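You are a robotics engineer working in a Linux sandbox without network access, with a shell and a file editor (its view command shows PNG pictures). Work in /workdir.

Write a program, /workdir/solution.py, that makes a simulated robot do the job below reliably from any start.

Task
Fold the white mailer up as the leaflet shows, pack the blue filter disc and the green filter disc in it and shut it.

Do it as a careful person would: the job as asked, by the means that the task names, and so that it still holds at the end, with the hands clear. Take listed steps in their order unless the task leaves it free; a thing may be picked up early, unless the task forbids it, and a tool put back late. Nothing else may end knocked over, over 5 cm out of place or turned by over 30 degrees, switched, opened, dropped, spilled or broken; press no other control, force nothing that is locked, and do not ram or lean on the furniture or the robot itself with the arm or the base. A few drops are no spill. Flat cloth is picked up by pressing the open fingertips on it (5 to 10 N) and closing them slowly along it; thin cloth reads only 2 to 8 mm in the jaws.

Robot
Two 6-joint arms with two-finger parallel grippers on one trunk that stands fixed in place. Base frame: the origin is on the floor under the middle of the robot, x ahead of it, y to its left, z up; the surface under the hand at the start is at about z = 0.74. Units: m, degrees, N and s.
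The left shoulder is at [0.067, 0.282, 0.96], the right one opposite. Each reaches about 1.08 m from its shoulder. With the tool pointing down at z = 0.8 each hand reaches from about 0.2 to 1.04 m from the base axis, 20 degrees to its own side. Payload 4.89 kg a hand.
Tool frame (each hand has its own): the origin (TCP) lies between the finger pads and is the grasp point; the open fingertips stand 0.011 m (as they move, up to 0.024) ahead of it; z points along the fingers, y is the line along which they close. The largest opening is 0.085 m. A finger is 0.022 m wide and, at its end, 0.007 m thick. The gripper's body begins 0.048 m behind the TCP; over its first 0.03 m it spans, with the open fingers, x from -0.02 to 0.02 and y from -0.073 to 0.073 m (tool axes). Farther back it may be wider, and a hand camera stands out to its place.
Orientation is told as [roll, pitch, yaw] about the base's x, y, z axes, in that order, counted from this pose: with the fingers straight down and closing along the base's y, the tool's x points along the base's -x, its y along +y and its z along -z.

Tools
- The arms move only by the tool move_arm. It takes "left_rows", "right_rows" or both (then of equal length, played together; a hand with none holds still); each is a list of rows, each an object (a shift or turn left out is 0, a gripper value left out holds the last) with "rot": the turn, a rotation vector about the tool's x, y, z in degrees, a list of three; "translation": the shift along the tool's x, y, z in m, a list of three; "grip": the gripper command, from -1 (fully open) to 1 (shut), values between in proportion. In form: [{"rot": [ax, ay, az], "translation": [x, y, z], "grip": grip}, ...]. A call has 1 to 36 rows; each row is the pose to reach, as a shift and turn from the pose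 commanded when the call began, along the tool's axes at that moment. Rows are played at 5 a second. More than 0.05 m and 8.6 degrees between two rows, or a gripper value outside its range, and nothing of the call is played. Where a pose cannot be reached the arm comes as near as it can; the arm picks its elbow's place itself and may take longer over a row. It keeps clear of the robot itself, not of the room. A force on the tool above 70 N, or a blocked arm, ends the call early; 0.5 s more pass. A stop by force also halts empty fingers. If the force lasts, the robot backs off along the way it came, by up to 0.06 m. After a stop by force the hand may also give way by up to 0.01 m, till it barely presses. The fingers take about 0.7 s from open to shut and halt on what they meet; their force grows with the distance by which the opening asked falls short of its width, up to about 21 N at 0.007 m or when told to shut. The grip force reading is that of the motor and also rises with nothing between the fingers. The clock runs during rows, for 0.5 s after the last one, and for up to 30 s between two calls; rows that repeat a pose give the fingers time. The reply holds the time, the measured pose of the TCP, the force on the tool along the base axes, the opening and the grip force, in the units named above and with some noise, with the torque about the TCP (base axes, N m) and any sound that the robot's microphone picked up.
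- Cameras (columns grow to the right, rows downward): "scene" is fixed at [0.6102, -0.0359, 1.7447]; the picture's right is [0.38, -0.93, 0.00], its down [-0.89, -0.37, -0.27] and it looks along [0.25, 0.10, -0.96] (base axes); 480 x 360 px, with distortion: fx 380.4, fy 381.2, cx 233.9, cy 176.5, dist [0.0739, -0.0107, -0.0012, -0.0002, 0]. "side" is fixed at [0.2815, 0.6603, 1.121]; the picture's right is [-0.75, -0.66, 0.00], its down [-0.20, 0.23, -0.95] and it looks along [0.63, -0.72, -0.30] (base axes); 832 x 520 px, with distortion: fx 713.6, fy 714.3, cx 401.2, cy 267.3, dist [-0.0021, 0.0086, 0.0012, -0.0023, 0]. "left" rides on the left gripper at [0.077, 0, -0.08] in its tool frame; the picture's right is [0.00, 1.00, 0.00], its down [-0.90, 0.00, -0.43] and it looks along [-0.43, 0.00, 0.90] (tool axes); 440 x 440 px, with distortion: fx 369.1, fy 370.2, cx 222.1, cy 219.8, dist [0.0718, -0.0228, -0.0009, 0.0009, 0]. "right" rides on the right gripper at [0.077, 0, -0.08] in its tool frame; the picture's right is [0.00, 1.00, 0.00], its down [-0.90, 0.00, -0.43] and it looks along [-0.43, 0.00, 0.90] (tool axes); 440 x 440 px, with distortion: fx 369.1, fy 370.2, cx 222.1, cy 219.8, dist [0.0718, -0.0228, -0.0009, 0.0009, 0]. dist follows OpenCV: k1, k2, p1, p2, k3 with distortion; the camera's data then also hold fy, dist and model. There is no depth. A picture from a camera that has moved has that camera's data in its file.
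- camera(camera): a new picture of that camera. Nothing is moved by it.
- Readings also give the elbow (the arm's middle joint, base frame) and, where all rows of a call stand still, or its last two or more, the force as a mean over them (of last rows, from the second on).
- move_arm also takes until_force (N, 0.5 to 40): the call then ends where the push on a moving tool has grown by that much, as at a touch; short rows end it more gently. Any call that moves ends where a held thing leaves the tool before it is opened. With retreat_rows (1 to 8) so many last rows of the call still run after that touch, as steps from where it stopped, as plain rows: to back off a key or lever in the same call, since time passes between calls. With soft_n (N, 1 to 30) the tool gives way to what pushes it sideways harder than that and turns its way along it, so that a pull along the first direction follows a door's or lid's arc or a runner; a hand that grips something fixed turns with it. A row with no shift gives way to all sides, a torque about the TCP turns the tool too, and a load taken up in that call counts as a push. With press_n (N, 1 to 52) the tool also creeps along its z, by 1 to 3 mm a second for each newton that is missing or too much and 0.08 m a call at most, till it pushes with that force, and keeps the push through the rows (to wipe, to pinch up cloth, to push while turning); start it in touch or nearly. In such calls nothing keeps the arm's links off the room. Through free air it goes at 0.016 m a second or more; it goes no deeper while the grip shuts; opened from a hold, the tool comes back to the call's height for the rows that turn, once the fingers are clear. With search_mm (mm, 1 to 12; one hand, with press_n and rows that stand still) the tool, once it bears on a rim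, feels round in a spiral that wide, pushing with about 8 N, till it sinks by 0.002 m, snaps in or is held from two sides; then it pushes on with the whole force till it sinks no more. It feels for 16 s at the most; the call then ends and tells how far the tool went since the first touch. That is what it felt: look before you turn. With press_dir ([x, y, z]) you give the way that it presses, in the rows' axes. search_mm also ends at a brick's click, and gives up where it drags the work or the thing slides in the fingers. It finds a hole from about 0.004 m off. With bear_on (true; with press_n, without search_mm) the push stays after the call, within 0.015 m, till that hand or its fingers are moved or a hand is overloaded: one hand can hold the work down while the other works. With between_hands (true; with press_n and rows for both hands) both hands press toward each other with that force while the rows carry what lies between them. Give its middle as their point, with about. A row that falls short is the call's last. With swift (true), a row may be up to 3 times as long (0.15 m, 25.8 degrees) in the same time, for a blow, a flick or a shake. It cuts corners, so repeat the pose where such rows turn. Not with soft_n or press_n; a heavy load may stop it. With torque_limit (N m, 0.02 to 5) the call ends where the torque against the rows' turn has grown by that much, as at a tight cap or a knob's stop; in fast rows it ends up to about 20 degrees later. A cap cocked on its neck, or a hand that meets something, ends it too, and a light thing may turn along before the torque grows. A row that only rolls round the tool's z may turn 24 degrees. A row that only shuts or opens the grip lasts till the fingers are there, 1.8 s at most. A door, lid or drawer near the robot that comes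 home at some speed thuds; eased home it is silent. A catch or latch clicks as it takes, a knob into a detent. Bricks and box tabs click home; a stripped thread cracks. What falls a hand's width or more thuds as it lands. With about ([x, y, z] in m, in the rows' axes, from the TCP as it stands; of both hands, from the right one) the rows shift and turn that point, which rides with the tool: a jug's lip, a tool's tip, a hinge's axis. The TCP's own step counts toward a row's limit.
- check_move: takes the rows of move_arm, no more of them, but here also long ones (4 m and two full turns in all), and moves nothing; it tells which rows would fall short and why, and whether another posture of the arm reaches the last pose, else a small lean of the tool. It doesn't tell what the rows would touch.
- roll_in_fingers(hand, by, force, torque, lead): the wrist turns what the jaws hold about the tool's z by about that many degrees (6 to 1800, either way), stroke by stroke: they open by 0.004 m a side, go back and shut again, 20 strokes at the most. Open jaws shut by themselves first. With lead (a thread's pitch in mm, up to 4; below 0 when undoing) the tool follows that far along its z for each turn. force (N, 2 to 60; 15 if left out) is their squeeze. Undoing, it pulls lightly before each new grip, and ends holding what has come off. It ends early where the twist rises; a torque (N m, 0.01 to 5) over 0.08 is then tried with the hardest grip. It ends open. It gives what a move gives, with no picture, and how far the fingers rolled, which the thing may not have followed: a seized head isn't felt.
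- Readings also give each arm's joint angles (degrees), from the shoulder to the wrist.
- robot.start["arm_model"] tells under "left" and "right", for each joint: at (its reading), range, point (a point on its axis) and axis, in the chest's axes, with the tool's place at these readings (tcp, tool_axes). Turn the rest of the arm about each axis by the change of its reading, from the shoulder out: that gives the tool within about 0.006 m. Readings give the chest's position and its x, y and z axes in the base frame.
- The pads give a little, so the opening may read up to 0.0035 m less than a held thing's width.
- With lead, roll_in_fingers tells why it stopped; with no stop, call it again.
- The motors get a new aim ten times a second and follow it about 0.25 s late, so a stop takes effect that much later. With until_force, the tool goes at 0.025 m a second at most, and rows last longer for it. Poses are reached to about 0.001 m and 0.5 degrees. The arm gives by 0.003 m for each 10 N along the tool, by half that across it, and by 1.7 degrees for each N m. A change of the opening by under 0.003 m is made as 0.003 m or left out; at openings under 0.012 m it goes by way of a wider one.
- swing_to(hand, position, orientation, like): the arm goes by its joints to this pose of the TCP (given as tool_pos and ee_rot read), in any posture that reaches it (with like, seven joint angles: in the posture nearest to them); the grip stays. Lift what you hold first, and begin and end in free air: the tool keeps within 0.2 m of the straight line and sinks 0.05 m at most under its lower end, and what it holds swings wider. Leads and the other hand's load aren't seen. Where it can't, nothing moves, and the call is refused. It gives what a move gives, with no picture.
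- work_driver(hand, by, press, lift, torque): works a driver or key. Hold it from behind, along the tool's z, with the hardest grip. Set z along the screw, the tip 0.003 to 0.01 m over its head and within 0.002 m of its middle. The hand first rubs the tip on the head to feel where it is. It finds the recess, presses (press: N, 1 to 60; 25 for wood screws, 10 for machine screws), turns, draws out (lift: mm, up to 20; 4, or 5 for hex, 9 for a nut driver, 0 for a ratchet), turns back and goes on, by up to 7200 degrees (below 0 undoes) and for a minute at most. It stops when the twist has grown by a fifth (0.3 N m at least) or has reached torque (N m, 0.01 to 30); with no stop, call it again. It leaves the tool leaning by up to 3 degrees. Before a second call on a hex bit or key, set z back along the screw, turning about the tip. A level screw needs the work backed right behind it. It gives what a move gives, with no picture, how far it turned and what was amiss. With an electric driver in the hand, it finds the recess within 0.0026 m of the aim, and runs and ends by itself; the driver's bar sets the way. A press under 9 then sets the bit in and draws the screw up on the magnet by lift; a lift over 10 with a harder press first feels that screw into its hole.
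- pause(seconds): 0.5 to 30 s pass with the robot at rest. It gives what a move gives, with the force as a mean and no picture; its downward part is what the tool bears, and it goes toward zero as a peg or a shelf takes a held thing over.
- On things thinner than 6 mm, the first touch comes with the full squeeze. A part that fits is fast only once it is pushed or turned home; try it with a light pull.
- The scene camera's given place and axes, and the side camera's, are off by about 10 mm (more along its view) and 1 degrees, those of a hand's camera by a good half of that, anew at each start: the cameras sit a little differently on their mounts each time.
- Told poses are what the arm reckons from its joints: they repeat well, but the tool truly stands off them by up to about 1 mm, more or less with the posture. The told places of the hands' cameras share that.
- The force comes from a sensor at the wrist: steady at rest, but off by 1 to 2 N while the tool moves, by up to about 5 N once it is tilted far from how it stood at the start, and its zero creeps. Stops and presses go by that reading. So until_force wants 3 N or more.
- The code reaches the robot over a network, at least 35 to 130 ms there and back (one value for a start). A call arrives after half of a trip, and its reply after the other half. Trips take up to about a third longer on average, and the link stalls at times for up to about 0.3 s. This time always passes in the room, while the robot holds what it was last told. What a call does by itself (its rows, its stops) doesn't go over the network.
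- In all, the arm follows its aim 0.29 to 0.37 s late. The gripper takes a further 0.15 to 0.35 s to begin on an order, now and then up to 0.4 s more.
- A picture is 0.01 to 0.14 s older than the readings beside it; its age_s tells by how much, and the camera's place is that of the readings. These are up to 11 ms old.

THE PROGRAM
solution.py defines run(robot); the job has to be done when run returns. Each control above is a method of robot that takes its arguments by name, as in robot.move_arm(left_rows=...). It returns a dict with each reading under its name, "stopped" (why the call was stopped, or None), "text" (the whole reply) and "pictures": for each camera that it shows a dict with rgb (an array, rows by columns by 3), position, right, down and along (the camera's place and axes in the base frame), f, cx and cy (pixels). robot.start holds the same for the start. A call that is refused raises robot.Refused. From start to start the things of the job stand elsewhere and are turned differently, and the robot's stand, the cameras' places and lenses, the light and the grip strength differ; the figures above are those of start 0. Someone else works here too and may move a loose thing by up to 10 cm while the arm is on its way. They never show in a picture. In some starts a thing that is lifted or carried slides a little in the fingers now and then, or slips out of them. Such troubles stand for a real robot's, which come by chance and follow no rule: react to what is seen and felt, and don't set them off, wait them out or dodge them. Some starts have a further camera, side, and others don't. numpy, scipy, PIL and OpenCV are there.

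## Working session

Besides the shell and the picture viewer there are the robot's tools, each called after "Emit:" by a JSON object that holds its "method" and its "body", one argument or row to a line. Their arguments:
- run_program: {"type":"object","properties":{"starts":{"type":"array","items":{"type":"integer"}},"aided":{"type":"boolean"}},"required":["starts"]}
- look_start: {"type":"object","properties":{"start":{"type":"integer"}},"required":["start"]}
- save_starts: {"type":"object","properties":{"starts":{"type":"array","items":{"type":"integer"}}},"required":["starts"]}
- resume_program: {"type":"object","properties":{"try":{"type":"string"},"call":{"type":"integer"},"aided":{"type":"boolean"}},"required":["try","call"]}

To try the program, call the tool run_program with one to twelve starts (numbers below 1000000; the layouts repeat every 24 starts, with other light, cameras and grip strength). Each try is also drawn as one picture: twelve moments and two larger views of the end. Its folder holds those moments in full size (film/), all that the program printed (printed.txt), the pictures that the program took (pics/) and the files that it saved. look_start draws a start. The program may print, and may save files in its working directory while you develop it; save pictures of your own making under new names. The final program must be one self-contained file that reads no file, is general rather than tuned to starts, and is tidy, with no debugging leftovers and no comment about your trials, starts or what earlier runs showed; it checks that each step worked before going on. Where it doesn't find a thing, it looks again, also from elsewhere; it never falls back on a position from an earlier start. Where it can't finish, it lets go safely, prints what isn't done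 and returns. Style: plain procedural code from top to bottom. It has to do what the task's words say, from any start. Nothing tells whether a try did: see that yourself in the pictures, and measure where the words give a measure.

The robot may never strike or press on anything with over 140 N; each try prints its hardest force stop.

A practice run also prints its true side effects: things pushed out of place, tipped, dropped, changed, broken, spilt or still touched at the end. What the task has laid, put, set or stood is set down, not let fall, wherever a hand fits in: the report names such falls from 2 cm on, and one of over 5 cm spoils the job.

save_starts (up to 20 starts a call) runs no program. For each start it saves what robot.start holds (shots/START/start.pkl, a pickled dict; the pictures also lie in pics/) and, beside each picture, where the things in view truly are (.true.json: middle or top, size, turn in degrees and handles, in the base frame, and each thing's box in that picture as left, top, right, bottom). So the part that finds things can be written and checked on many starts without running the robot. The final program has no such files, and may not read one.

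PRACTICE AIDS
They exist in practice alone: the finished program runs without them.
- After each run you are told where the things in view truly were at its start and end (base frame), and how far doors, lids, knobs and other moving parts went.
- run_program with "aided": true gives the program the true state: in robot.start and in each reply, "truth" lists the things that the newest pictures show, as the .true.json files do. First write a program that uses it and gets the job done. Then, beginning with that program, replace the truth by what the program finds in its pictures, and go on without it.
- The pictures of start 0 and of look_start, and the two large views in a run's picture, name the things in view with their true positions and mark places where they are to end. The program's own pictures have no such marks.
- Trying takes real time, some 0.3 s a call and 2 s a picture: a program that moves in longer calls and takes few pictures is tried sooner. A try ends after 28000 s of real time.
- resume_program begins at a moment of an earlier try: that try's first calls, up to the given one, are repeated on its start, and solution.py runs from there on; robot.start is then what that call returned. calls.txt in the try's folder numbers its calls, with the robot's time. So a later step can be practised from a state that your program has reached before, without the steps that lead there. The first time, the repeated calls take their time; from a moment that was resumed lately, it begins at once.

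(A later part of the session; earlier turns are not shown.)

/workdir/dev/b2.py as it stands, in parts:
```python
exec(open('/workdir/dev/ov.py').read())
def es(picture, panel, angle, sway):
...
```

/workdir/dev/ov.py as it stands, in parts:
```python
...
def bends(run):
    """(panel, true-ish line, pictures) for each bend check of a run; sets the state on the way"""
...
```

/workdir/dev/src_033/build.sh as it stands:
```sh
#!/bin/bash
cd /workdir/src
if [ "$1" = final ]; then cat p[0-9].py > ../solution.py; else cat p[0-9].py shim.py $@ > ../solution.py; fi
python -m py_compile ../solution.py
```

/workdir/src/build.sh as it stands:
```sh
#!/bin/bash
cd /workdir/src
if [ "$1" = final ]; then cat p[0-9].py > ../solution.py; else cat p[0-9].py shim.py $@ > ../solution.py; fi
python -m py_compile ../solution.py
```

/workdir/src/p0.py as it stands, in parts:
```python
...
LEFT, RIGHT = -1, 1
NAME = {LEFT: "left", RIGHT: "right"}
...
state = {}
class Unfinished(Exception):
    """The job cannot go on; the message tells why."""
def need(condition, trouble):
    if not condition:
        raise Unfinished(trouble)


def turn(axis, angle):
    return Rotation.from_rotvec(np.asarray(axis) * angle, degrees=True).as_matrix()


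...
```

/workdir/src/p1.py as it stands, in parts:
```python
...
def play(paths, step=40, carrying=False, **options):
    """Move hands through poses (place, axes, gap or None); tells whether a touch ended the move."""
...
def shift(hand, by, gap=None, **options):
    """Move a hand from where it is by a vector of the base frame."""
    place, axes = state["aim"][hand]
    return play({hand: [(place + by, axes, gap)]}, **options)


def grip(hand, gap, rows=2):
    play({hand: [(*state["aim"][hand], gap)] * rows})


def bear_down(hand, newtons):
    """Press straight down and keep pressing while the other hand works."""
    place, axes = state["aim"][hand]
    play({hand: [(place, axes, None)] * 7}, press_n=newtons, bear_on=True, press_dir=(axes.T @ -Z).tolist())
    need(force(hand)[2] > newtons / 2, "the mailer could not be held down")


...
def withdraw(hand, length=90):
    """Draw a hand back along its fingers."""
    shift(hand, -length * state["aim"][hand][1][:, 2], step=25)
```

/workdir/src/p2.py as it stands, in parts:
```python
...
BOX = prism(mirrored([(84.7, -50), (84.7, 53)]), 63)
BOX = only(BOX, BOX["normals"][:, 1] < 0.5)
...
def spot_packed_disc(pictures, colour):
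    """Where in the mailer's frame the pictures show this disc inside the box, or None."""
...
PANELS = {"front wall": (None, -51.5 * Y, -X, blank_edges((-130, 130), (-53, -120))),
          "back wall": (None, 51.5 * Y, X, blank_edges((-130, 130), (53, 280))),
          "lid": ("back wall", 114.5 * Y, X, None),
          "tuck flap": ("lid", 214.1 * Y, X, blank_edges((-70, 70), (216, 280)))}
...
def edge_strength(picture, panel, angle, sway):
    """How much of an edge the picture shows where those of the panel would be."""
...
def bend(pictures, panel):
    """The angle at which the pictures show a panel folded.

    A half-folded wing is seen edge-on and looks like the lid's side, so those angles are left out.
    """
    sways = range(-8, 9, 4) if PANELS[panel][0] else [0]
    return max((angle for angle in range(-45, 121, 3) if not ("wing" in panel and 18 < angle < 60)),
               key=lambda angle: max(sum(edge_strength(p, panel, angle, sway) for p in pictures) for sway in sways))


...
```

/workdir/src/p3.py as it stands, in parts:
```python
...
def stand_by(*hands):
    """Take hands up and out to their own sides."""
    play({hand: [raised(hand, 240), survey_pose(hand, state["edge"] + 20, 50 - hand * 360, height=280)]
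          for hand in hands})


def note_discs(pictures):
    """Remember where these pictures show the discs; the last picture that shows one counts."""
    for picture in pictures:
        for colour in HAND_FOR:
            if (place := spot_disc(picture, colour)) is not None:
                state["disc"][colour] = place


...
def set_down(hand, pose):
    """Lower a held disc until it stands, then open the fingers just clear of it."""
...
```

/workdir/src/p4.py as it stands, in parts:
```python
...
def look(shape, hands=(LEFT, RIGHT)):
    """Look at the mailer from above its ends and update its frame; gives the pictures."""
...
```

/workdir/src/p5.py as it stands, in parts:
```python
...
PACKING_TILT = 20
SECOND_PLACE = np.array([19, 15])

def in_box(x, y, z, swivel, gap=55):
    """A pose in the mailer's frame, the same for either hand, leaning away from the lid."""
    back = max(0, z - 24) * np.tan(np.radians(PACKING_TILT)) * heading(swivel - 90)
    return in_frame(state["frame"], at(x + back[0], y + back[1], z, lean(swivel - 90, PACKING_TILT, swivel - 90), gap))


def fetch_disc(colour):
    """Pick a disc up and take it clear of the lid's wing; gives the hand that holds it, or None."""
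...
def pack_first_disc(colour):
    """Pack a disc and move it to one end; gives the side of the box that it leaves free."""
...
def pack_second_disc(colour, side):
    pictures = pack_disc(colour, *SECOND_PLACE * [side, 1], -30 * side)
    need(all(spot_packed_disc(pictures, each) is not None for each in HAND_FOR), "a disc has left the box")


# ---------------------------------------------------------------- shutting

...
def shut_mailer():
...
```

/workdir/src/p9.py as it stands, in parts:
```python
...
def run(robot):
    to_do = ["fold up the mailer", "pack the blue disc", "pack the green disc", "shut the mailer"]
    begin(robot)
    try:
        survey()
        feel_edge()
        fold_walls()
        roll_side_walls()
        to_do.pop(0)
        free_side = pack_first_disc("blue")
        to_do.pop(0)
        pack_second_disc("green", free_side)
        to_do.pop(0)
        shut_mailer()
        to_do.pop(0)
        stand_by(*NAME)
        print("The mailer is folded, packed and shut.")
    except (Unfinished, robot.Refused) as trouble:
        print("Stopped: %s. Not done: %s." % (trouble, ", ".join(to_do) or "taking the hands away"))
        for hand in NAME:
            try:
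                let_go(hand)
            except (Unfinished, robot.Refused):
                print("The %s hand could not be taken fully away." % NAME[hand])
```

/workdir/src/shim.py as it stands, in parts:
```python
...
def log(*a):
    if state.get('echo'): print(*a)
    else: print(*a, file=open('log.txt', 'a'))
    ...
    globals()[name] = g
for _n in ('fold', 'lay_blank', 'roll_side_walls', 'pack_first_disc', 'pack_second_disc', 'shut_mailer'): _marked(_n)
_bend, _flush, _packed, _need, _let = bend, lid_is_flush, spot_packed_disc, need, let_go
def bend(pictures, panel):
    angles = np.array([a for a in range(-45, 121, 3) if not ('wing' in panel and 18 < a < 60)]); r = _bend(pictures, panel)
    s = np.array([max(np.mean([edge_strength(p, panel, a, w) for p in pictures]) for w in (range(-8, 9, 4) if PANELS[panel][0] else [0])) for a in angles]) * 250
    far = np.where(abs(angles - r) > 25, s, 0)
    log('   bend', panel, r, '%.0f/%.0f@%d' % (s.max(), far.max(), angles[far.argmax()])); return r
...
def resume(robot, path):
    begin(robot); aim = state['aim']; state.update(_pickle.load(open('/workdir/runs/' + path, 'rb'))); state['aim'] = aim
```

View /workdir/runs/036_start357/film.png

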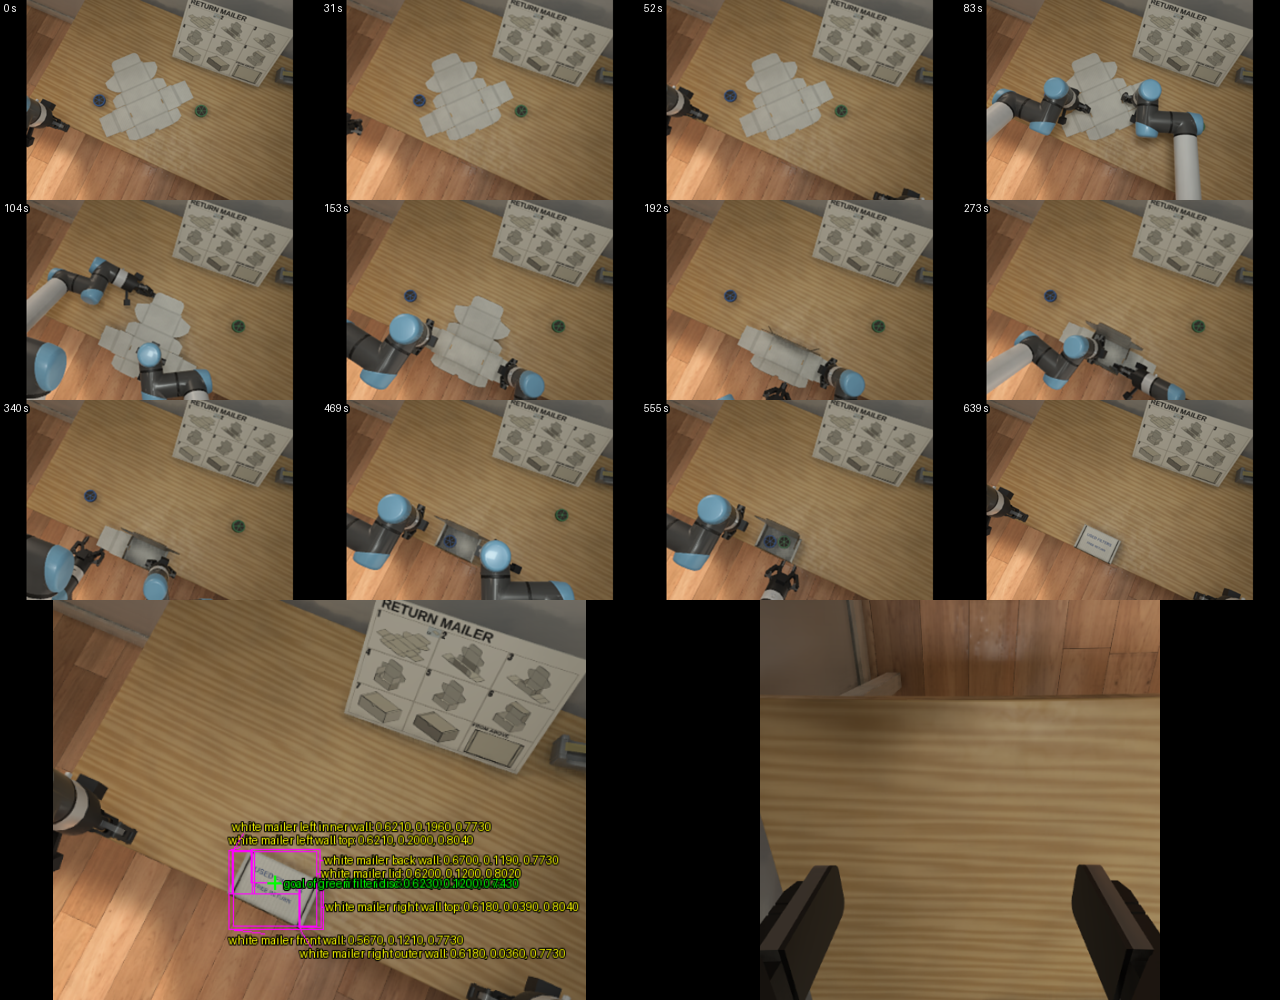

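```bash
cd /workdir && cat > dev/b3.py <<'E'
exec(open('/workdir/dev/ov.py').read())
import time
def rep(P,panel,step):
    angles=np.array([a for a in np.arange(-45, 121, step) if not ('wing' in panel and 18 < a < 60)])
    s=np.array([max(np.mean([edge_strength(p,panel,a,w) for p in P]) for w in (range(-8,9,4) if PANELS[panel][0] else [0])) for a in angles])*250
    r=angles[s.argmax()]; far=np.where(angles<75 if r>=66 else angles<18,s,0); return '%.0f %.0f %.2f@%d'%(r,s.max(),far.max()/s.max(),angles[far.argmax()])
for d in sorted(glob.glob('runs/03[56]_*')):
    run=d.split('/')[1]
    print(run,[(T.get('BW'),T.get('L'),T.get('TF'),rep(P,panel,3),rep(P,panel,1)) for panel,T,P,l in bends(run) if 'back wall' in panel][1:])
E
time python dev/b3.py
```

```text
035_start205 [(92, 1, 3, '93 41 0.29@-36', '93 41 0.41@74')]
035_start231 [(91, 1, 3, '102 27 0.41@72', '92 42 0.31@74')]
035_start256 [(90, 1, 3, '90 32 0.48@72', '91 44 0.35@71')]
035_start281 [(90, 1, 3, '90 38 0.39@72', '91 43 0.39@73')]
035_start306 [(90, 1, 3, '90 36 0.39@72', '91 40 0.49@74')]
035_start331 [(89, 1, 3, '90 45 0.31@69', '90 45 0.34@71')]
035_start357 [(90, 1, 3, '90 24 0.75@72', '91 43 0.45@74')]
035_start383 [(90, 1, 3, '90 35 0.46@72', '91 42 0.41@74')]
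036_start154 [(89, 1, 3, '90 43 0.42@72', '90 43 0.42@72')]
036_start256 [(90, 1, 3, '90 37 0.39@72', '91 45 0.32@72')]
036_start357 [(90, 1, 3, '102 25 0.71@72', '91 42 0.47@74')]
036_start406 [(90, 1, 3, '102 21 0.69@72', '92 41 0.40@74')]
036_start412 [(89, 1, 3, '90 44 0.41@72', '90 44 0.41@74')]
036_start432 [(89, 1, 3, '90 43 0.45@72', '90 43 0.45@74')]
036_start444 [(89, 1, 3, '90 45 0.32@72', '90 45 0.38@73')]
036_start466 [(90, 1, 3, '90 38 0.49@72', '91 42 0.46@73')]
real	0m7.523s
user	0m6.877s
sys	0m0.396s
```

```bash
cd /workdir && sed -i 's/for angle in range(-45, 121, 3) if not/for angle in range(-45, 121) if not/' src/p2.py && sed -i 's/for a in range(-45, 121, 3) if not/for a in range(-45, 121) if not/' src/shim.py && grep "^==" runs/036_start466/log.txt | cut -c1-60; ls runs/036_start466/*.pkl
cat > src/res.py <<'E'
DROPS = {'blue': [(-120, 10, 92)], 'green': [(112, 12, 92)]}
_carry, _pack = carry, pack_disc
def pack_disc(colour, *a):
    state['_c'] = colour; return _pack(colour, *a)
def carry(hand, *poses):
    if len(poses) == 3 and DROPS[state['_c']]:
        x, y, z = DROPS[state['_c']].pop(0)
        p = in_box(x, y, z, 0); _carry(hand, poses[0], (p[0], poses[0][1], None)); grip(hand, 70, 3); grip(hand, 0, 3); log('   DROPPED'); return False
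    return _carry(hand, *poses)
def run(robot):
    resume(robot, STATE)
    try:
        s = pack_first_disc("blue"); pack_second_disc("green", s); shut_mailer(); stand_by(*NAME)
    except Exception: log(_tb.format_exc()); print(_tb.format_exc()[-300:])
E
N=$(ls runs/036_start466/*.pkl | sed 's/.*_//;s/.pkl//' | sort -n | tail -4 | head -1); echo "STATE='036_start466/state_$N.pkl'" >> src/res.py; echo $N; src/build.sh res.py
```

```text
== lay_blank  [599.7  70.1 -90.4] edge 570.4192456534588 off
== fold raise_back_wall -1 18 back wall [595.3  69.  -90.9] 
== fold raise_front_wall -1 24 front wall [597.3  69.1 -91.8
== fold crease_back_wall -1 75 back wall [594.2  70.7 -90.6]
== fold crease_front_wall -1 75 front wall [601.4  69.8 -92.
== fold fold_ears -1 60 left front ear left back ear [602.3 
== fold fold_ears 1 60 right front ear right back ear [603.2
== roll_side_walls  [625.3 119.3 -90.2] edge 570.41924565345
== pack_first_disc blue [625.  118.9 -90.2] edge 570.4192456
== pack_second_disc green 1 [625.1 119.  -90.2] edge 570.419
== fold crease_wing 1 66 right wing [625.1 119.  -90.2] edge
== fold crease_flap -1 36 tuck flap [624.5 119.1 -90.7] edge
== fold crease_wing -1 66 left wing [624.5 119.1 -90.7] edge
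== shut_mailer  [618. 119. -91.] edge 570.4192456534588 off 
runs/036_start466/state_100.pkl
runs/036_start466/state_115.pkl
runs/036_start466/state_130.pkl
runs/036_start466/state_186.pkl
runs/036_start466/state_217.pkl
runs/036_start466/state_241.pkl
runs/036_start466/state_252.pkl
runs/036_start466/state_272.pkl
runs/036_start466/state_279.pkl
runs/036_start466/state_294.pkl
runs/036_start466/state_41.pkl
runs/036_start466/state_56.pkl
runs/036_start466/state_68.pkl
runs/036_start466/state_84.pkl
252
```

```bash
cd /workdir && sed -i 's/state_252/state_186/' src/res.py && src/build.sh res.py
```

```text
(no output)
```

Emit:
{"method": "resume_program", "body": {
  "try": "036_start466",
  "call": 186,
  "aided": true
}}

```text
start 466: the program ran to its end; ended at 642 s after 153 calls; force stops 0; side effects: none; picture: runs/037_start466/film.png
truly, at the start (base frame, m): white mailer middle [0.79, 0.001, 0.741], turned 36.0 degrees; blue filter disc middle [0.938, 0.267, 0.749], turned 165.0 degrees; white mailer inside top [0.788, 0.004, 0.743], turned 36.0 degrees; green filter disc middle [0.8, -0.248, 0.749], turned -44.0 degrees; white mailer left inner wall middle [0.642, -0.108, 0.741], turned to -0.0 degrees (shut 90.0, open 0.0); white mailer left wall top middle [0.669, -0.088, 0.741], turned to -0.0 degrees (shut 90.0, open 0.0); white mailer left front ear middle [0.756, -0.125, 0.741], turned to -0.0 degrees (shut 90.0, open 0.0); white mailer left outer wall middle [0.697, -0.067, 0.741], turned to -0.0 degrees (shut 90.0, open 0.0); white mailer left back ear middle [0.659, 0.006, 0.741], turned to 0.0 degrees (shut 90.0, open 0.0); white mailer front wall middle [0.839, -0.066, 0.741], turned to 0.0 degrees (shut 90.0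, open 0.0)
truly, at the end (base frame, m): white mailer middle [0.62, 0.118, 0.741], turned -91.0 degrees; blue filter disc middle [0.614, 0.157, 0.752], turned -85.0 degrees; white mailer inside top [0.624, 0.118, 0.743], turned -91.0 degrees; green filter disc middle [0.635, 0.098, 0.752], turned 166.0 degrees; white mailer left wall top middle [0.62, 0.198, 0.804], turned to 93.1 degrees (shut 90.0, open 0.0); white mailer left outer wall middle [0.62, 0.201, 0.773], turned to 89.6 degrees (shut 90.0, open 0.0); white mailer left front ear middle [0.591, 0.198, 0.772], turned to 89.4 degrees (shut 90.0, open 0.0); white mailer left lid wing middle [0.622, 0.19, 0.779], turned to 89.7 degrees (shut 90.0, open 0.0); white mailer left inner wall middle [0.62, 0.194, 0.773], turned to 86.3 degrees (shut 90.0, open 0.0); white mailer left back ear middle [0.649, 0.198, 0.771], turned to 89.5 degrees (shut 90.0, open 0.0); white mailer lid middle [0.62, 0.118, 0.802], turned to 91.4 degrees (shut 90.0, open 0.0); white mailer front wall middle [0.568, 0.118, 0.773], turned to 89.2 degrees (shut 90.0, open 0.0); white mailer tuck flap middle [0.571, 0.118, 0.772], turned to 88.1 degrees (shut 90.0, open 0.0); white mailer back wall middle [0.67, 0.117, 0.773], turned to 91.2 degrees (shut 90.0, open 0.0); white mailer right wall top middle [0.619, 0.038, 0.804], turned to 93.1 degrees (shut 90.0, open 0.0); white mailer right outer wall middle [0.619, 0.034, 0.773], turned to 89.6 degrees (shut 90.0, open 0.0)
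truly, parts that move: white mailer left inner wall turns from 90 (shut) to 0 (open) degrees: -0 at the start, -0 to 110.7 on the way, 86.3 at the end; white mailer left wall top turns from 90 (shut) to 0 (open) degrees: -0 at the start, -0 to 99.4 on the way, 93.1 at the end; white mailer left front ear turns from 90 (shut) to 0 (open) degrees: -0 at the start, -76 to 165.1 on the way, 89.4 at the end; white mailer left outer wall turns from 90 (shut) to 0 (open) degrees: -0 at the start, -0.8 to 90.3 on the way, 89.6 at the end; white mailer left back ear turns from 90 (shut) to 0 (open) degrees: 0 at the start, -73.3 to 164.8 on the way, 89.5 at the end; white mailer front wall turns from 90 (shut) to 0 (open) degrees: 0 at the start, -0.9 to 163.1 on the way, 89.2 at the end; white mailer tuck flap turns from 90 (shut) to 0 (open) degrees: -0 at the start, -0 to 123.5 on the way, 88.1 at the end; white mailer lid turns from 90 (shut) to 0 (open) degrees: -0 at the start, -2.1 to 91.4 on the way, 91.4 at the end
```

```bash
cd /workdir && sed -n '1,/pack_second/p' runs/037_start466/log.txt | grep -E "DROP|pick_disc:56[4-6]|blue:|green:|packed|off" | cut -c1-150
```

```text
6 pick_disc:566 t355 L[-149 311 26] F[-0 -1 0] w85.2 |   
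9 pick_disc:569 t360 L[-149 312 23] F[-0 -0 -1] w54.4 |  blue:938,268,25 t0  
14 carry:575 t372 L[-215 9 25] F[-0 0 -1] w54.4 |  blue:637,335,28 t0  
15 carry:575 t373 L[-122 -15 92] F[-0 -1 -1] w54.4 |  blue:611,242,94 t1  
16 carry:1338 t375 L[-122 -17 95] F[-0 -1 -0] w70.0 |  blue:605,250,9 t0  
   DROPPED
   packed blue None
28 pick_disc:566 t391 L[-130 -19 27] F[-0 0 0] w85.2 |   
31 pick_disc:569 t396 L[-130 -19 22] F[0 0 0] w54.4 |  blue:606,250,25 t0  
34 look:745 t401 R[142 -9 222] F[-0 -0 -0] w0.0 | off 1.4 -0.3 0.8 t0  
36 carry:575 t408 L[-215 9 27] F[-0 -1 -1] w54.4 |  blue:637,336,29 t1  
37 carry:575 t411 L[-9 4 25] F[0 -1 -0] w54.4 |  blue:-9,3,27 t0  
38 set_down:582 t413 L[-9 4 9] F[1 -0 0] w54.4 |  blue:-9,3,12 t0 ['stopped in row 5 (left hand): the force on the tool changed by as much as was aske
46 look:745 t424 L[-142 -8 222] F[1 1 0] w0.0 R[138 -12 223] F[-1 -1 0] w0.0 | off -0.4 -0.4 0.2 t0  
   packed blue [-13.   3.]
   packed blue [-13.   3.]
47 push_disc_aside:1052 t429 L[22 25 12] F[-0 -1 0] w0.0 |  blue:-13,3,12 t0  
48 push_disc_aside:1053 t431 L[-1 8 12] F[0 -0 -0] w0.0 |  blue:-38,-6,12 t0  
   packed blue [-38.  -7.]
== pack_first_disc blue [625.2 119.  -90.2] edge 570.4192456534588 off -0.3 -0.2 0.2 t0 LFE=90 LIW=85 LOW=90 LWT=94 RFE=90 RIW=85 ROW=90 RWT=94 blue:-
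59 pick_disc:566 t447 R[365 176 26] F[0 -0 0] w85.2 |   
62 pick_disc:569 t451 R[364 175 23] F[-0 -0 -0] w54.8 |  green:800,-247,25 t0  
67 carry:575 t462 R[215 9 26] F[-0 0 1] w54.8 |  green:637,-97,28 t0  
68 carry:575 t464 R[115 -14 92] F[-0 0 0] w54.8 |  green:117,-11,94 t0  
69 carry:1338 t466 R[115 -15 96] F[0 0 1] w70.4 |  green:602,-11,9 t0  
   DROPPED
   packed green None
81 pick_disc:566 t482 R[128 -24 26] F[-0 -1 0] w85.2 |   
84 pick_disc:569 t487 R[129 -24 22] F[-1 -0 -1] w54.8 |  green:601,-11,25 t0  
89 carry:575 t499 R[215 10 26] F[0 -1 -0] w54.8 |  green:636,-97,28 t1  
90 carry:575 t502 R[19 14 26] F[0 -0 0] w54.8 |  green:20,14,29 t1  
91 set_down:582 t504 R[19 14 9] F[1 0 2] w54.8 |  green:20,14,12 t0 ['stopped in row 5 (right hand): the force on the tool changed by as much as was a
   packed green [21. 14.]
   packed blue [-38.  -7.]
   packed green [21. 14.]
== pack_second_disc green 1 [625.  118.9 -90.2] edge 570.4192456534588 off -0.4 0.0 0.2 t0 LFE=90 LIW=85 LOW=90 LWT=94 RFE=90 RIW=85 ROW=90 RWT=94 blu
```

```bash
cd /workdir && sed -i "1s/.*/DROPS = {'blue': [(-66, 10, 92)], 'green': [(60, 12, 92)]}/" src/res.py && src/build.sh res.py
```

```text
(no output)
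```

Emit:
{"method": "resume_program", "body": {
  "try": "036_start466",
  "call": 186,
  "aided": true
}}

```text
start 466: the program ran to its end; ended at 571 s after 112 calls; force stops 0; side effects: spent disc a was dropped, not set down; spent disc b was dropped, not set down; blue filter disc was let fall 8 cm into its place; green filter disc was let fall 7 cm into its place; picture: runs/038_start466/film.png
truly, at the start (base frame, m): white mailer middle [0.79, 0.001, 0.741], turned 36.0 degrees; blue filter disc middle [0.938, 0.267, 0.749], turned 165.0 degrees; white mailer inside top [0.788, 0.004, 0.743], turned 36.0 degrees; green filter disc middle [0.8, -0.248, 0.749], turned -44.0 degrees; white mailer left inner wall middle [0.642, -0.108, 0.741], turned to -0.0 degrees (shut 90.0, open 0.0); white mailer left wall top middle [0.669, -0.088, 0.741], turned to -0.0 degrees (shut 90.0, open 0.0); white mailer left front ear middle [0.756, -0.125, 0.741], turned to -0.0 degrees (shut 90.0, open 0.0); white mailer left outer wall middle [0.697, -0.067, 0.741], turned to -0.0 degrees (shut 90.0, open 0.0); white mailer left back ear middle [0.659, 0.006, 0.741], turned to 0.0 degrees (shut 90.0, open 0.0); white mailer front wall middle [0.839, -0.066, 0.741], turned to 0.0 degrees (shut 90.0, open 0.0)
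truly, at the end (base frame, m): white mailer middle [0.611, 0.12, 0.741], turned -91.0 degrees; blue filter disc middle [0.59, 0.16, 0.752], turned -172.0 degrees; green filter disc middle [0.599, 0.099, 0.752], turned 72.0 degrees; white mailer left wall top middle [0.612, 0.2, 0.804], turned to 92.2 degrees (shut 90.0, open 0.0); white mailer right wall top middle [0.61, 0.039, 0.804], turned to 92.9 degrees (shut 90.0, open 0.0); white mailer left lid wing middle [0.61, 0.192, 0.788], turned to 89.8 degrees (shut 90.0, open 0.0); white mailer right lid wing middle [0.608, 0.048, 0.788], turned to 91.7 degrees (shut 90.0, open 0.0); white mailer left outer wall middle [0.612, 0.203, 0.773], turned to 89.6 degrees (shut 90.0, open 0.0); white mailer right outer wall middle [0.61, 0.036, 0.773], turned to 89.6 degrees (shut 90.0, open 0.0); white mailer left inner wall middle [0.612, 0.196, 0.774], turned to 87.2 degrees (shut 90.0, open 0.0); white mailer right inner wall middle [0.61, 0.043, 0.774], turned to 86.5 degrees (shut 90.0, open 0.0); white mailer lid middle [0.612, 0.12, 0.811], turned to 81.4 degrees (shut 90.0, open 0.0); white mailer right back ear middle [0.638, 0.039, 0.771], turned to 89.5 degrees (shut 90.0, open 0.0); white mailer tuck flap middle [0.562, 0.12, 0.79], turned to 97.3 degrees (shut 90.0, open 0.0); white mailer front wall middle [0.559, 0.12, 0.773], turned to 89.8 degrees (shut 90.0, open 0.0); white mailer back wall middle [0.662, 0.119, 0.773], turned to 90.8 degrees (shut 90.0, open 0.0)
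truly, parts that move: white mailer left inner wall turns from 90 (shut) to 0 (open) degrees: -0 at the start, -0 to 87.2 on the way, 87.2 at the end; white mailer left wall top turns from 90 (shut) to 0 (open) degrees: -0 at the start, -0 to 94.6 on the way, 92.2 at the end; white mailer left front ear turns from 90 (shut) to 0 (open) degrees: -0 at the start, -0 to 89.5 on the way, 89.4 at the end; white mailer left outer wall turns from 90 (shut) to 0 (open) degrees: -0 at the start, -0 to 90 on the way, 89.6 at the end; white mailer left back ear turns from 90 (shut) to 0 (open) degrees: 0 at the start, 0 to 89.5 on the way, 89.5 at the end; white mailer front wall turns from 90 (shut) to 0 (open) degrees: 0 at the start, 0 to 90.3 on the way, 89.8 at the end; white mailer right lid wing turns from 90 (shut) to 0 (open) degrees: 0 at the start, 0 to 168 on the way, 91.7 at the end; white mailer left lid wing turns from 90 (shut) to 0 (open) degrees: 0 at the start, -13.5 to 167.2 on the way, 89.8 at the end
rn r
  File "solution.py", line 1185, in shut_mailer
    need(lid_is_flush(look(BOX)), "the lid does not lie flush")
    ~~~~^^^^^^^^^^^^^^^^^^^^^^^^^^^^^^^^^^^^^^^^^^^^^^^^^^^^^^^
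  File "solution.py", line 29, in need
    raise Unfinished(trouble)
<run_path>.Unfinished: the lid does not lie flush
```

```bash
cd /workdir && sed -n '1,/pack_second/p' runs/038_start466/log.txt | grep -E "DROP|blue:|green:|packed|off|Unf" | cut -c1-150
```

```text
9 pick_disc:569 t360 L[-149 312 23] F[-0 -0 -1] w54.4 |  blue:938,268,25 t0  
14 carry:575 t372 L[-215 9 26] F[0 -0 -0] w54.4 |  blue:637,335,29 t1  
15 carry:575 t374 L[-68 -16 92] F[0 0 -0] w54.4 |  blue:-68,-14,94 t1  
16 carry:1338 t375 L[-67 -17 95] F[-0 -0 -0] w70.0 |  blue:-15,-15,11 t180  
   DROPPED
   packed blue [-19. -15.]
   packed blue [-19. -15.]
23 push_disc_aside:1052 t390 L[17 6 13] F[-0 -0 1] w0.0 |  blue:-18,-15,12 t180  
24 push_disc_aside:1053 t391 L[-1 9 12] F[0 -1 -0] w0.0 |  blue:-34,-20,12 t180  
   packed blue [-33. -20.]
== pack_first_disc blue [625.2 119.5 -90.4] edge 570.4192456534588 off -0.5 -0.2 0.4 t0 LFE=90 LIW=85 LOW=90 LWT=94 RFE=90 RIW=85 ROW=90 RWT=94 blue:-
38 pick_disc:569 t412 R[364 177 23] F[-0 -0 -1] w54.8 |  green:800,-247,25 t0  
43 carry:575 t422 R[216 8 26] F[0 0 -0] w54.8 |  green:634,-97,28 t0  
44 carry:575 t424 R[64 -13 92] F[1 -0 -0] w54.8 |  green:66,-12,95 t0  
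45 carry:1338 t426 R[63 -14 96] F[1 0 0] w70.4 |  blue:-37,-21,12 t180 green:20,-12,12 t180  
   DROPPED
   packed green [ 21. -12.]
   packed blue [-36. -22.]
   packed green [ 21. -12.]
== pack_second_disc green 1 [625.2 119.9 -90.3] edge 570.4192456534588 off -0.1 -0.2 0.3 t0 LFE=90 LIW=85 LOW=90 LWT=94 RFE=90 RIW=85 ROW=90 RWT=94 bl
```

```bash
cd /workdir && cp src/res.py dev/res_drop.py && cat > src/res.py <<'E'
def drag(hand, place, goal, newtons):
    place, goal = np.array(place, float), np.array(goal, float)
    inward = [0, 12] - (place + goal) / 2
    inward *= min(1, 15 / np.linalg.norm(inward))
    play({hand: [in_box(*place + inward, z, 0, 0) for z in (150, 50)]})
    play({hand: [in_box(*place + inward, 18, 0, 0)]}, step=4, until_force=4)
    by = turn(Z, state["frame"][2]) @ [*goal - place, 0]
    shift(hand, by, step=4, press_n=newtons, press_dir=(state["aim"][hand][1].T @ -Z).tolist())
    withdraw(hand, 80)
    P = look(BOX); return spot_packed_disc(P, 'green')
def run(robot):
    resume(robot, '036_start466/state_241.pkl')
    try:
        p = drag(RIGHT, (21, 16), (44, -19), 3)
        p = drag(RIGHT, p, (19, 15), 3)
        p = drag(RIGHT, p, (44, 20), 2)
        p = drag(RIGHT, p, (19, 15), 5)
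    except Exception: log(_tb.format_exc()); print(_tb.format_exc()[-300:])
E
src/build.sh res.py
```

```text
(no output)
```

Emit:
{"method": "resume_program", "body": {
  "try": "036_start466",
  "call": 241,
  "aided": true
}}

```text
start 466: the program ran to its end; ended at 503 s after 32 calls; force stops 0; side effects: none; picture: runs/039_start466/film.png
truly, at the start (base frame, m): white mailer middle [0.79, 0.001, 0.741], turned 36.0 degrees; blue filter disc middle [0.938, 0.267, 0.749], turned 165.0 degrees; white mailer inside top [0.788, 0.004, 0.743], turned 36.0 degrees; green filter disc middle [0.8, -0.248, 0.749], turned -44.0 degrees; white mailer left inner wall middle [0.642, -0.108, 0.741], turned to -0.0 degrees (shut 90.0, open 0.0); white mailer left wall top middle [0.669, -0.088, 0.741], turned to -0.0 degrees (shut 90.0, open 0.0); white mailer left front ear middle [0.756, -0.125, 0.741], turned to -0.0 degrees (shut 90.0, open 0.0); white mailer left outer wall middle [0.697, -0.067, 0.741], turned to -0.0 degrees (shut 90.0, open 0.0); white mailer left back ear middle [0.659, 0.006, 0.741], turned to 0.0 degrees (shut 90.0, open 0.0); white mailer front wall middle [0.839, -0.066, 0.741], turned to 0.0 degrees (shut 90.0, open 0.0)
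truly, at the end (base frame, m): white mailer middle [0.625, 0.119, 0.741], turned -90.0 degrees; blue filter disc middle [0.622, 0.159, 0.752], turned 161.0 degrees; white mailer inside top [0.629, 0.119, 0.743], turned -90.0 degrees; green filter disc middle [0.64, 0.1, 0.752], turned -74.0 degrees; white mailer left lid wing middle [0.677, 0.214, 0.854], turned to 0.0 degrees (shut 90.0, open 0.0); white mailer right lid wing middle [0.677, 0.024, 0.854], turned to 0.0 degrees (shut 90.0, open 0.0); white mailer tuck flap middle [0.677, 0.119, 0.932], turned to 1.1 degrees (shut 90.0, open 0.0); white mailer left wall top middle [0.625, 0.2, 0.804], turned to 94.4 degrees (shut 90.0, open 0.0); white mailer right wall top middle [0.625, 0.039, 0.804], turned to 94.2 degrees (shut 90.0, open 0.0); white mailer lid middle [0.677, 0.119, 0.854], turned to 0.5 degrees (shut 90.0, open 0.0); white mailer left outer wall middle [0.625, 0.203, 0.773], turned to 89.6 degrees (shut 90.0, open 0.0); white mailer right outer wall middle [0.625, 0.036, 0.773], turned to 89.6 degrees (shut 90.0, open 0.0); white mailer left inner wall middle [0.625, 0.196, 0.773], turned to 84.9 degrees (shut 90.0, open 0.0); white mailer right inner wall middle [0.625, 0.043, 0.773], turned to 85.1 degrees (shut 90.0, open 0.0); white mailer right front ear middle [0.596, 0.039, 0.771], turned to 89.5 degrees (shut 90.0, open 0.0); white mailer left back ear middle [0.654, 0.2, 0.772], turned to 89.4 degrees (shut 90.0, open 0.0)
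truly, parts that move: white mailer left inner wall turns from 90 (shut) to 0 (open) degrees: -0 at the start, -0 to 84.9 on the way, 84.9 at the end; white mailer left wall top turns from 90 (shut) to 0 (open) degrees: -0 at the start, -0 to 94.5 on the way, 94.4 at the end; white mailer left front ear turns from 90 (shut) to 0 (open) degrees: -0 at the start, -0 to 89.5 on the way, 89.5 at the end; white mailer left outer wall turns from 90 (shut) to 0 (open) degrees: -0 at the start, -0 to 89.6 on the way, 89.6 at the end; white mailer left back ear turns from 90 (shut) to 0 (open) degrees: 0 at the start, 0 to 89.4 on the way, 89.4 at the end; white mailer front wall turns from 90 (shut) to 0 (open) degrees: 0 at the start, 0 to 90.3 on the way, 90.2 at the end; white mailer right lid wing turns from 90 (shut) to 0 (open) degrees: 0 at the start, 0 to 0 on the way, 0 at the end; white mailer left lid wing turns from 90 (shut) to 0 (open) degrees: 0 at the start, 0 to 0 on the way, 0 at the end
```

```bash
cd /workdir && grep -E "drag|blue:|green:|packed|off|Unf" runs/039_start466/log.txt | cut -c1-150
```

```text
1 drag:1335 t446 R[7 13 51] F[1 -0 -0] w0.0 |  BW=89 FW=90 LBE=89 LIW=85 LOW=90 LWT=94 RBE=89 RFE=90 RIW=85 ROW=90 RWT=94  
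2 drag:1336 t449 R[8 20 24] F[-1 0 1] w0.0 |  ['stopped in row 9 (right hand): the force on the tool changed by as much as was asked; the commanded po
3 drag:1338 t452 R[30 -15 24] F[-1 1 3] w0.0 |  LFE=90 green:42,-17,12 t0  
   packed green [ 43. -18.]
9 drag:1335 t462 R[29 -21 51] F[-0 0 0] w0.0 |   
10 drag:1336 t464 R[29 -14 24] F[-1 0 2] w0.0 |  ['stopped in row 9 (right hand): the force on the tool changed by as much as was asked; the commanded
11 drag:1338 t467 R[5 18 24] F[1 -1 3] w0.0 |  green:19,13,12 t0  
   packed green [20. 13.]
17 drag:1335 t477 R[5 2 50] F[0 0 -0] w0.0 |   
18 drag:1336 t480 R[5 9 25] F[0 1 1] w0.0 |  ['stopped in row 9 (right hand): the force on the tool changed by as much as was asked; the commanded pos
19 drag:1338 t482 R[29 16 24] F[-1 -2 4] w0.0 |  green:41,20,12 t0  
   packed green [42. 20.]
25 drag:1335 t492 R[27 8 51] F[0 0 1] w0.0 |   
26 drag:1336 t494 R[27 16 25] F[1 0 1] w0.0 |  ['stopped in row 9 (right hand): the force on the tool changed by as much as was asked; the commanded p
27 drag:1338 t496 R[5 11 25] F[2 1 4] w0.0 |  green:19,15,12 t0  
   packed green [19. 15.]
```

```bash
cd /workdir && python - <<'E'
s=open('src/p5.py').read()
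old=s[s.index('def pack_disc'):s.index('# ---------------------------------------------------------------- shutting')]
new='''def put_disc_in(colour, x, y, swivel):
    """Set a disc down in the box, where the gripper fits only near the middle; gives the pictures."""
    for _ in range(8):
        hand = fetch_disc(colour)
        if hand:
            way = [in_box(hand * 160, 10, 92, swivel), in_box(x, y, 92, swivel), in_box(x, y, 26, swivel)]
            if carry(hand, *way):
                set_down(hand, in_box(x, y, 10, swivel))
                play({hand: [in_box(x, y, 24, swivel, 61)]})
            withdraw(hand, 80)
        pictures = look(BOX)
        if spot_packed_disc(pictures, colour) is not None:
            return pictures
        note_discs(pictures)
    raise Unfinished("the %s disc could not be packed" % colour)


def slide_disc(colour, pictures, slack):
    """Drag a packed disc to its place with the fingertips on its top; gives the newest pictures."""
    goal = PACKED_AT[colour]
    for _ in range(5):
        place = spot_packed_disc(pictures, colour)
        need(place is not None, "the %s disc is no longer in the box" % colour)
        if np.linalg.norm(place - goal) < slack:
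            return pictures
        inward = [0, 12] - (place + goal) / 2
        hand = LEFT if inward[0] > 0 else RIGHT
        x, y = place + inward * 15 / max(15, np.linalg.norm(inward))
        play({hand: [in_box(x, y, z, 0, 0) for z in (150, 55)]})
        play({hand: [in_box(x, y, 18, 0, 0)]}, step=4, until_force=4)
        shift(hand, turn(Z, state["frame"][2]) @ [*goal - place, 0], step=4, press_n=3, press_dir=downward(hand))
        withdraw(hand, 80)
        pictures = look(BOX)
    raise Unfinished("the %s disc could not be slid to its place" % colour)


def pack_blue_disc():
    slide_disc("blue", put_disc_in("blue", -9, 4, 13), 3.5)


def pack_green_disc():
    pictures = put_disc_in("green", *PACKED_AT["green"], -30)
    slide_disc("blue", slide_disc("green", pictures, 7), 6)


'''
s=s.replace(old,new).replace('SECOND_PLACE = np.array([19, 15])','''# The discs lie side by side, clear of where the wings and the tuck flap come down.
PACKED_AT = {"blue": np.array([-36, -8]), "green": np.array([19, 15])}''')
open('src/p5.py','w').write(s)
s=open('src/p1.py').read()
s=s.replace('''def bear_down(hand, newtons):
    """Press straight down and keep pressing while the other hand works."""
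    place, axes = state["aim"][hand]
    play({hand: [(place, axes, None)] * 7}, press_n=newtons, bear_on=True, press_dir=(axes.T @ -Z).tolist())
''','''def downward(hand):
    """Straight down, told in the tool's axes."""
    return (state["aim"][hand][1].T @ -Z).tolist()


def bear_down(hand, newtons):
    """Press straight down and keep pressing while the other hand works."""
    play({hand: [(*state["aim"][hand], None)] * 7}, press_n=newtons, bear_on=True, press_dir=downward(hand))
''')
open('src/p1.py','w').write(s)
s=open('src/p9.py').read()
s=s.replace('free_side = pack_first_disc("blue")','pack_blue_disc()').replace('pack_second_disc("green", free_side)','pack_green_disc()')
open('src/p9.py','w').write(s)
s=open('src/shim.py').read()
s=s.replace("'pack_first_disc', 'pack_second_disc'","'pack_blue_disc', 'pack_green_disc'")
open('src/shim.py','w').write(s)
s=open('dev/res_drop.py').read()
s=s.replace('pack_disc','put_disc_in').replace('s = pack_first_disc("blue"); pack_second_disc("green", s)','pack_blue_disc(); pack_green_disc()')
s=s.replace("DROPS = {'blue': [(-66, 10, 92)], 'green': [(60, 12, 92)]}","DROPS = {'blue': [(-40, 10, 92)], 'green': [(-12, 22, 92)]}")
open('src/res.py','w').write(s); open('dev/res_drop.py','w').write(s)
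E
head -1 src/res.py; src/build.sh res.py
```

```text
DROPS = {'blue': [(-40, 10, 92)], 'green': [(-12, 22, 92)]}
```

Emit:
{"method": "resume_program", "body": {
  "try": "036_start466",
  "call": 186,
  "aided": true
}}

```text
start 466: the program ran to its end; ended at 580 s after 114 calls; force stops 0; side effects: spent disc a was dropped, not set down; spent disc b was dropped, not set down; blue filter disc was let fall 8 cm into its place; green filter disc was let fall 7 cm into its place; picture: runs/040_start466/film.png
truly, at the start (base frame, m): white mailer middle [0.79, 0.001, 0.741], turned 36.0 degrees; blue filter disc middle [0.938, 0.267, 0.749], turned 165.0 degrees; white mailer inside top [0.788, 0.004, 0.743], turned 36.0 degrees; green filter disc middle [0.8, -0.248, 0.749], turned -44.0 degrees; white mailer left inner wall middle [0.642, -0.108, 0.741], turned to -0.0 degrees (shut 90.0, open 0.0); white mailer left wall top middle [0.669, -0.088, 0.741], turned to -0.0 degrees (shut 90.0, open 0.0); white mailer left front ear middle [0.756, -0.125, 0.741], turned to -0.0 degrees (shut 90.0, open 0.0); white mailer left outer wall middle [0.697, -0.067, 0.741], turned to -0.0 degrees (shut 90.0, open 0.0); white mailer left back ear middle [0.659, 0.006, 0.741], turned to 0.0 degrees (shut 90.0, open 0.0); white mailer front wall middle [0.839, -0.066, 0.741], turned to 0.0 degrees (shut 90.0, open 0.0)
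truly, at the end (base frame, m): white mailer middle [0.62, 0.119, 0.741], turned -91.0 degrees; blue filter disc middle [0.612, 0.158, 0.752], turned -175.0 degrees; green filter disc middle [0.637, 0.092, 0.752], turned -75.0 degrees; white mailer left wall top middle [0.621, 0.199, 0.804], turned to 93.2 degrees (shut 90.0, open 0.0); white mailer left outer wall middle [0.621, 0.203, 0.773], turned to 89.6 degrees (shut 90.0, open 0.0); white mailer left lid wing middle [0.622, 0.191, 0.779], turned to 90.4 degrees (shut 90.0, open 0.0); white mailer left inner wall middle [0.621, 0.196, 0.773], turned to 86.2 degrees (shut 90.0, open 0.0); white mailer lid middle [0.62, 0.119, 0.802], turned to 91.4 degrees (shut 90.0, open 0.0); white mailer front wall middle [0.568, 0.12, 0.773], turned to 89.2 degrees (shut 90.0, open 0.0); white mailer tuck flap middle [0.571, 0.12, 0.772], turned to 88.1 degrees (shut 90.0, open 0.0); white mailer back wall middle [0.67, 0.118, 0.773], turned to 91.2 degrees (shut 90.0, open 0.0); white mailer right wall top middle [0.619, 0.039, 0.804], turned to 93.3 degrees (shut 90.0, open 0.0); white mailer right outer wall middle [0.619, 0.036, 0.773], turned to 89.6 degrees (shut 90.0, open 0.0); white mailer right inner wall middle [0.619, 0.043, 0.773], turned to 86.0 degrees (shut 90.0, open 0.0); white mailer right lid wing middle [0.62, 0.047, 0.779], turned to 89.5 degrees (shut 90.0, open 0.0); white mailer right back ear middle [0.647, 0.039, 0.771], turned to 89.5 degrees (shut 90.0, open 0.0)
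truly, parts that move: white mailer left inner wall turns from 90 (shut) to 0 (open) degrees: -0 at the start, -0 to 86.2 on the way, 86.2 at the end; white mailer left wall top turns from 90 (shut) to 0 (open) degrees: -0 at the start, -0 to 94.7 on the way, 93.2 at the end; white mailer left front ear turns from 90 (shut) to 0 (open) degrees: -0 at the start, -0 to 89.5 on the way, 89.4 at the end; white mailer left outer wall turns from 90 (shut) to 0 (open) degrees: -0 at the start, -0 to 90 on the way, 89.6 at the end; white mailer left back ear turns from 90 (shut) to 0 (open) degrees: 0 at the start, 0 to 89.5 on the way, 89.5 at the end; white mailer front wall turns from 90 (shut) to 0 (open) degrees: 0 at the start, 0 to 90.3 on the way, 89.2 at the end; white mailer right lid wing turns from 90 (shut) to 0 (open) degrees: 0 at the start, 0 to 166.6 on the way, 89.5 at the end; white mailer left lid wing turns from 90 (shut) to 0 (open) degrees: 0 at the start, -12.9 to 168.8 on the way, 90.4 at the end
```

```bash
cd /workdir && sed -n '1,/pack_green/p' runs/040_start466/log.txt | grep -E "DROP|slide|blue:|green:|packed|off|Unf" | cut -c1-130
```

```text
9 pick_disc:573 t360 L[-149 311 23] F[-0 -0 -1] w54.4 |  blue:938,267,25 t0  
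14 carry:579 t372 L[-215 10 26] F[0 -0 -1] w54.4 |  blue:637,334,28 t0  
15 carry:579 t374 L[-41 -15 91] F[0 -0 -1] w54.4 |  blue:-41,-14,94 t0  
16 carry:1343 t376 L[-41 -16 95] F[-0 -0 -0] w70.0 |  blue:-41,-14,12 t0  
   DROPPED
   packed blue [-40. -15.]
   packed blue [-40. -15.]
23 slide_disc:1064 t389 L[-27 -18 55] F[-0 -1 -0] w0.0 |   
24 slide_disc:1065 t391 L[-27 -9 25] F[-0 -0 1] w0.0 |  ['stopped in row 10 (left hand): the force on the tool changed by as much 
25 slide_disc:1066 t393 L[-24 -3 24] F[0 -1 2] w0.0 |  blue:-37,-8,12 t0  
   packed blue [-37.  -8.]
== pack_blue_disc  [625.  119.  -90.2] edge 570.4192456534588 off -0.4 0.0 0.2 t0 LFE=90 LIW=85 LOW=90 LWT=94 RFE=90 RIW=85 ROW=90
39 pick_disc:573 t412 R[365 176 23] F[-0 -0 -1] w54.8 |  green:801,-247,25 t0  
44 carry:579 t423 R[214 9 26] F[1 -0 -0] w54.8 |  green:636,-96,29 t0  
45 carry:579 t426 R[-9 -3 92] F[1 -0 -0] w54.8 |  green:-6,-1,94 t1  
46 carry:1343 t427 R[-9 -4 95] F[1 -1 0] w70.4 |  green:13,0,21 t22  
   DROPPED
   packed green [11.  0.]
   packed green [11.  0.]
53 slide_disc:1064 t440 R[-3 -6 55] F[-0 -1 -0] w0.0 |   
54 slide_disc:1065 t443 R[-3 3 24] F[0 0 1] w0.0 |  green:19,2,12 t0 ['stopped in row 10 (right hand): the force on the tool chang
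55 slide_disc:1066 t445 R[4 17 24] F[-0 -2 3] w0.0 |  green:26,16,12 t0  
   packed green [25. 17.]
   packed blue [-37.  -8.]
== pack_green_disc  [625.1 119.1 -90.3] edge 570.4192456534588 off -0.2 -0.1 0.3 t0 LFE=90 LIW=85 LOW=90 LWT=94 RFE=90 RIW=85 ROW=
```

```bash
cd /workdir && cat runs/03[2356]_*/log.txt | grep -E "^[0-9]+ .*(blue|green):" | awk '{split($2,a,":"); print a[1]}' | sort | uniq -c | sort -rn; echo; for f in runs/03[2356]_*/log.txt; do grep -E "^[0-9]+ .*(blue|green):" $f | awk '$1>6' | grep -E "survey|stand_by|feel_edge|stroke|find_disc|pick_disc:5[56][0-9] .*w8|withdraw|look:" | cut -c1-170 | sed "s|^|${f:5:12} |"; done | head -30
```

```text
    117 carry
    105 pick_disc
     83 set_down
     40 push_disc_aside
     30 survey
     20 crease_wing
     18 shut_lid
     18 lower_lid
     18 crease_flap
     12 pinch_side_wall
      1 unpinch_side_wall

036_start357 243 pick_disc:558 t459 R[365 235 56] F[1 -1 0] w85.2 |  green:923,-246,9 t0  
```

```bash
cd /workdir && grep -E "green" runs/036_start357/log.txt | grep -v "None" | sed -n '1,200p' | grep -E "^[0-9]|disc green" | tail -22 | cut -c1-130 | head -16
```

```text
2 survey:479 t5 L[699 331 340] F[-0 0 -0] w85.2 R[699 32 340] F[0 -0 1] w85.2 |  blue:727,363,9 t0 green:869,-76,9 t0  
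   disc green scene [866.6 -71.6] err [-2.4  4.4]
   disc green right [866.7 -72.2] err [-2.3  3.8]
   disc green right [870.3 -74.9] err [1.3 1.1]
   disc green right [867.6 -74.6] err [-1.4  1.4]
44 pick_disc:568 t64 R[215 -114 6] F[1 -1 1] w54.0 |  green:869,-74,9 t0  
45 pick_disc:569 t65 R[215 -114 22] F[-0 0 -0] w54.0 |  green:869,-74,25 t0  
46 carry:575 t68 R[334 -243 22] F[-0 -1 1] w54.0 |  green:872,-249,24 t0  
47 set_down:582 t70 R[334 -244 6] F[0 -0 4] w54.0 |  green:871,-249,9 t0  
   disc green scene [ 867.  -242.4] err [-4.   7.6]
   disc green right [ 873.4 -248.6] err [2.4 1.4]
243 pick_disc:558 t459 R[365 235 56] F[1 -1 0] w85.2 |  green:923,-246,9 t0  
   disc green right [ 922.2 -246. ] err [-0.8 -0. ]
   disc green right [ 925.9 -246.1] err [ 2.9 -0.1]
   disc green right [ 923.6 -245.2] err [0.6 0.8]
259 pick_disc:569 t483 R[360 302 22] F[1 -1 -1] w54.0 |  green:923,-245,25 t0  
```

```bash
cd /workdir && src/build.sh final && wc -l solution.py && awk 'length>120{print FILENAME": "FNR": "length}' solution.py; python -m pyflakes solution.py 2>&1 | head; python - <<'E'
import ast,re
s=open('solution.py').read(); t=ast.parse(s)
names=[n.name for n in t.body if isinstance(n,(ast.FunctionDef,ast.ClassDef))]
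for n in t.body:
    if isinstance(n,ast.Assign):
        for g in n.targets: names+= [x.id for x in ast.walk(g) if isinstance(x,ast.Name)]
print('unused',[n for n in names if len(re.findall(r'\b'+n+r'\b',s))<2])
top=set(names)
for f in t.body:
    if isinstance(f,ast.FunctionDef):
        st={x.id for x in ast.walk(f) if isinstance(x,ast.Name) and isinstance(x.ctx,ast.Store)}|{a.arg for x in ast.walk(f) if isinstance(x,ast.arguments) for a in x.args}
        ld={x.id for x in ast.walk(f) if isinstance(x,ast.Name) and isinstance(x.ctx,ast.Load)}
        if st-ld-{'_'} or st&top: print(f.name,'unused',st-ld-{'_'},'shadows',st&top)
print([n.name for n in t.body if isinstance(n,ast.FunctionDef) and not ast.get_docstring(n) and n.end_lineno-n.lineno>5])
E
grep -n "#" solution.py | grep -v -- "-----"; grep -nE "open\(|truth|log\(|pickle|print" solution.py
```

```text
1234 solution.py
solution.py: 1097: 123
python3.13: No module named pyflakes
unused ['run']
subdivide unused set() shadows {'shift'}
search unused set() shadows {'near'}
find_outline unused set() shadows {'shift'}
locate_blank unused {'doubt'} shadows set()
look unused {'score'} shadows set()
['project', 'lay_blank', 'fold_walls', 'roll_side_walls', 'shut_mailer', 'run']
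403:# Each panel: the panel it hangs on, a point of their crease, the crease's direction, its cut edges.
1008:# The discs lie side by side, clear of where the wings and the tuck flap come down.
286:    r, g, b = np.moveaxis(np.log(sample(picture["rgb"], project(picture, points))), -1, 0)
329:    step = np.log(inner[..., 2] / inner[..., 0] * outer[..., 0] / outer[..., 2])
331:    tint = np.log(lines[..., 2] / lines[..., 0])
430:    lines = np.log(sample(picture["rgb"], pixels[:, None] + np.arange(-3, 4)[:, None] * across[:, None]))
1227:        print("The mailer is folded, packed and shut.")
1229:        print("Stopped: %s. Not done: %s." % (trouble, ", ".join(to_do) or "taking the hands away"))
1234:                print("The %s hand could not be taken fully away." % NAME[hand])
```

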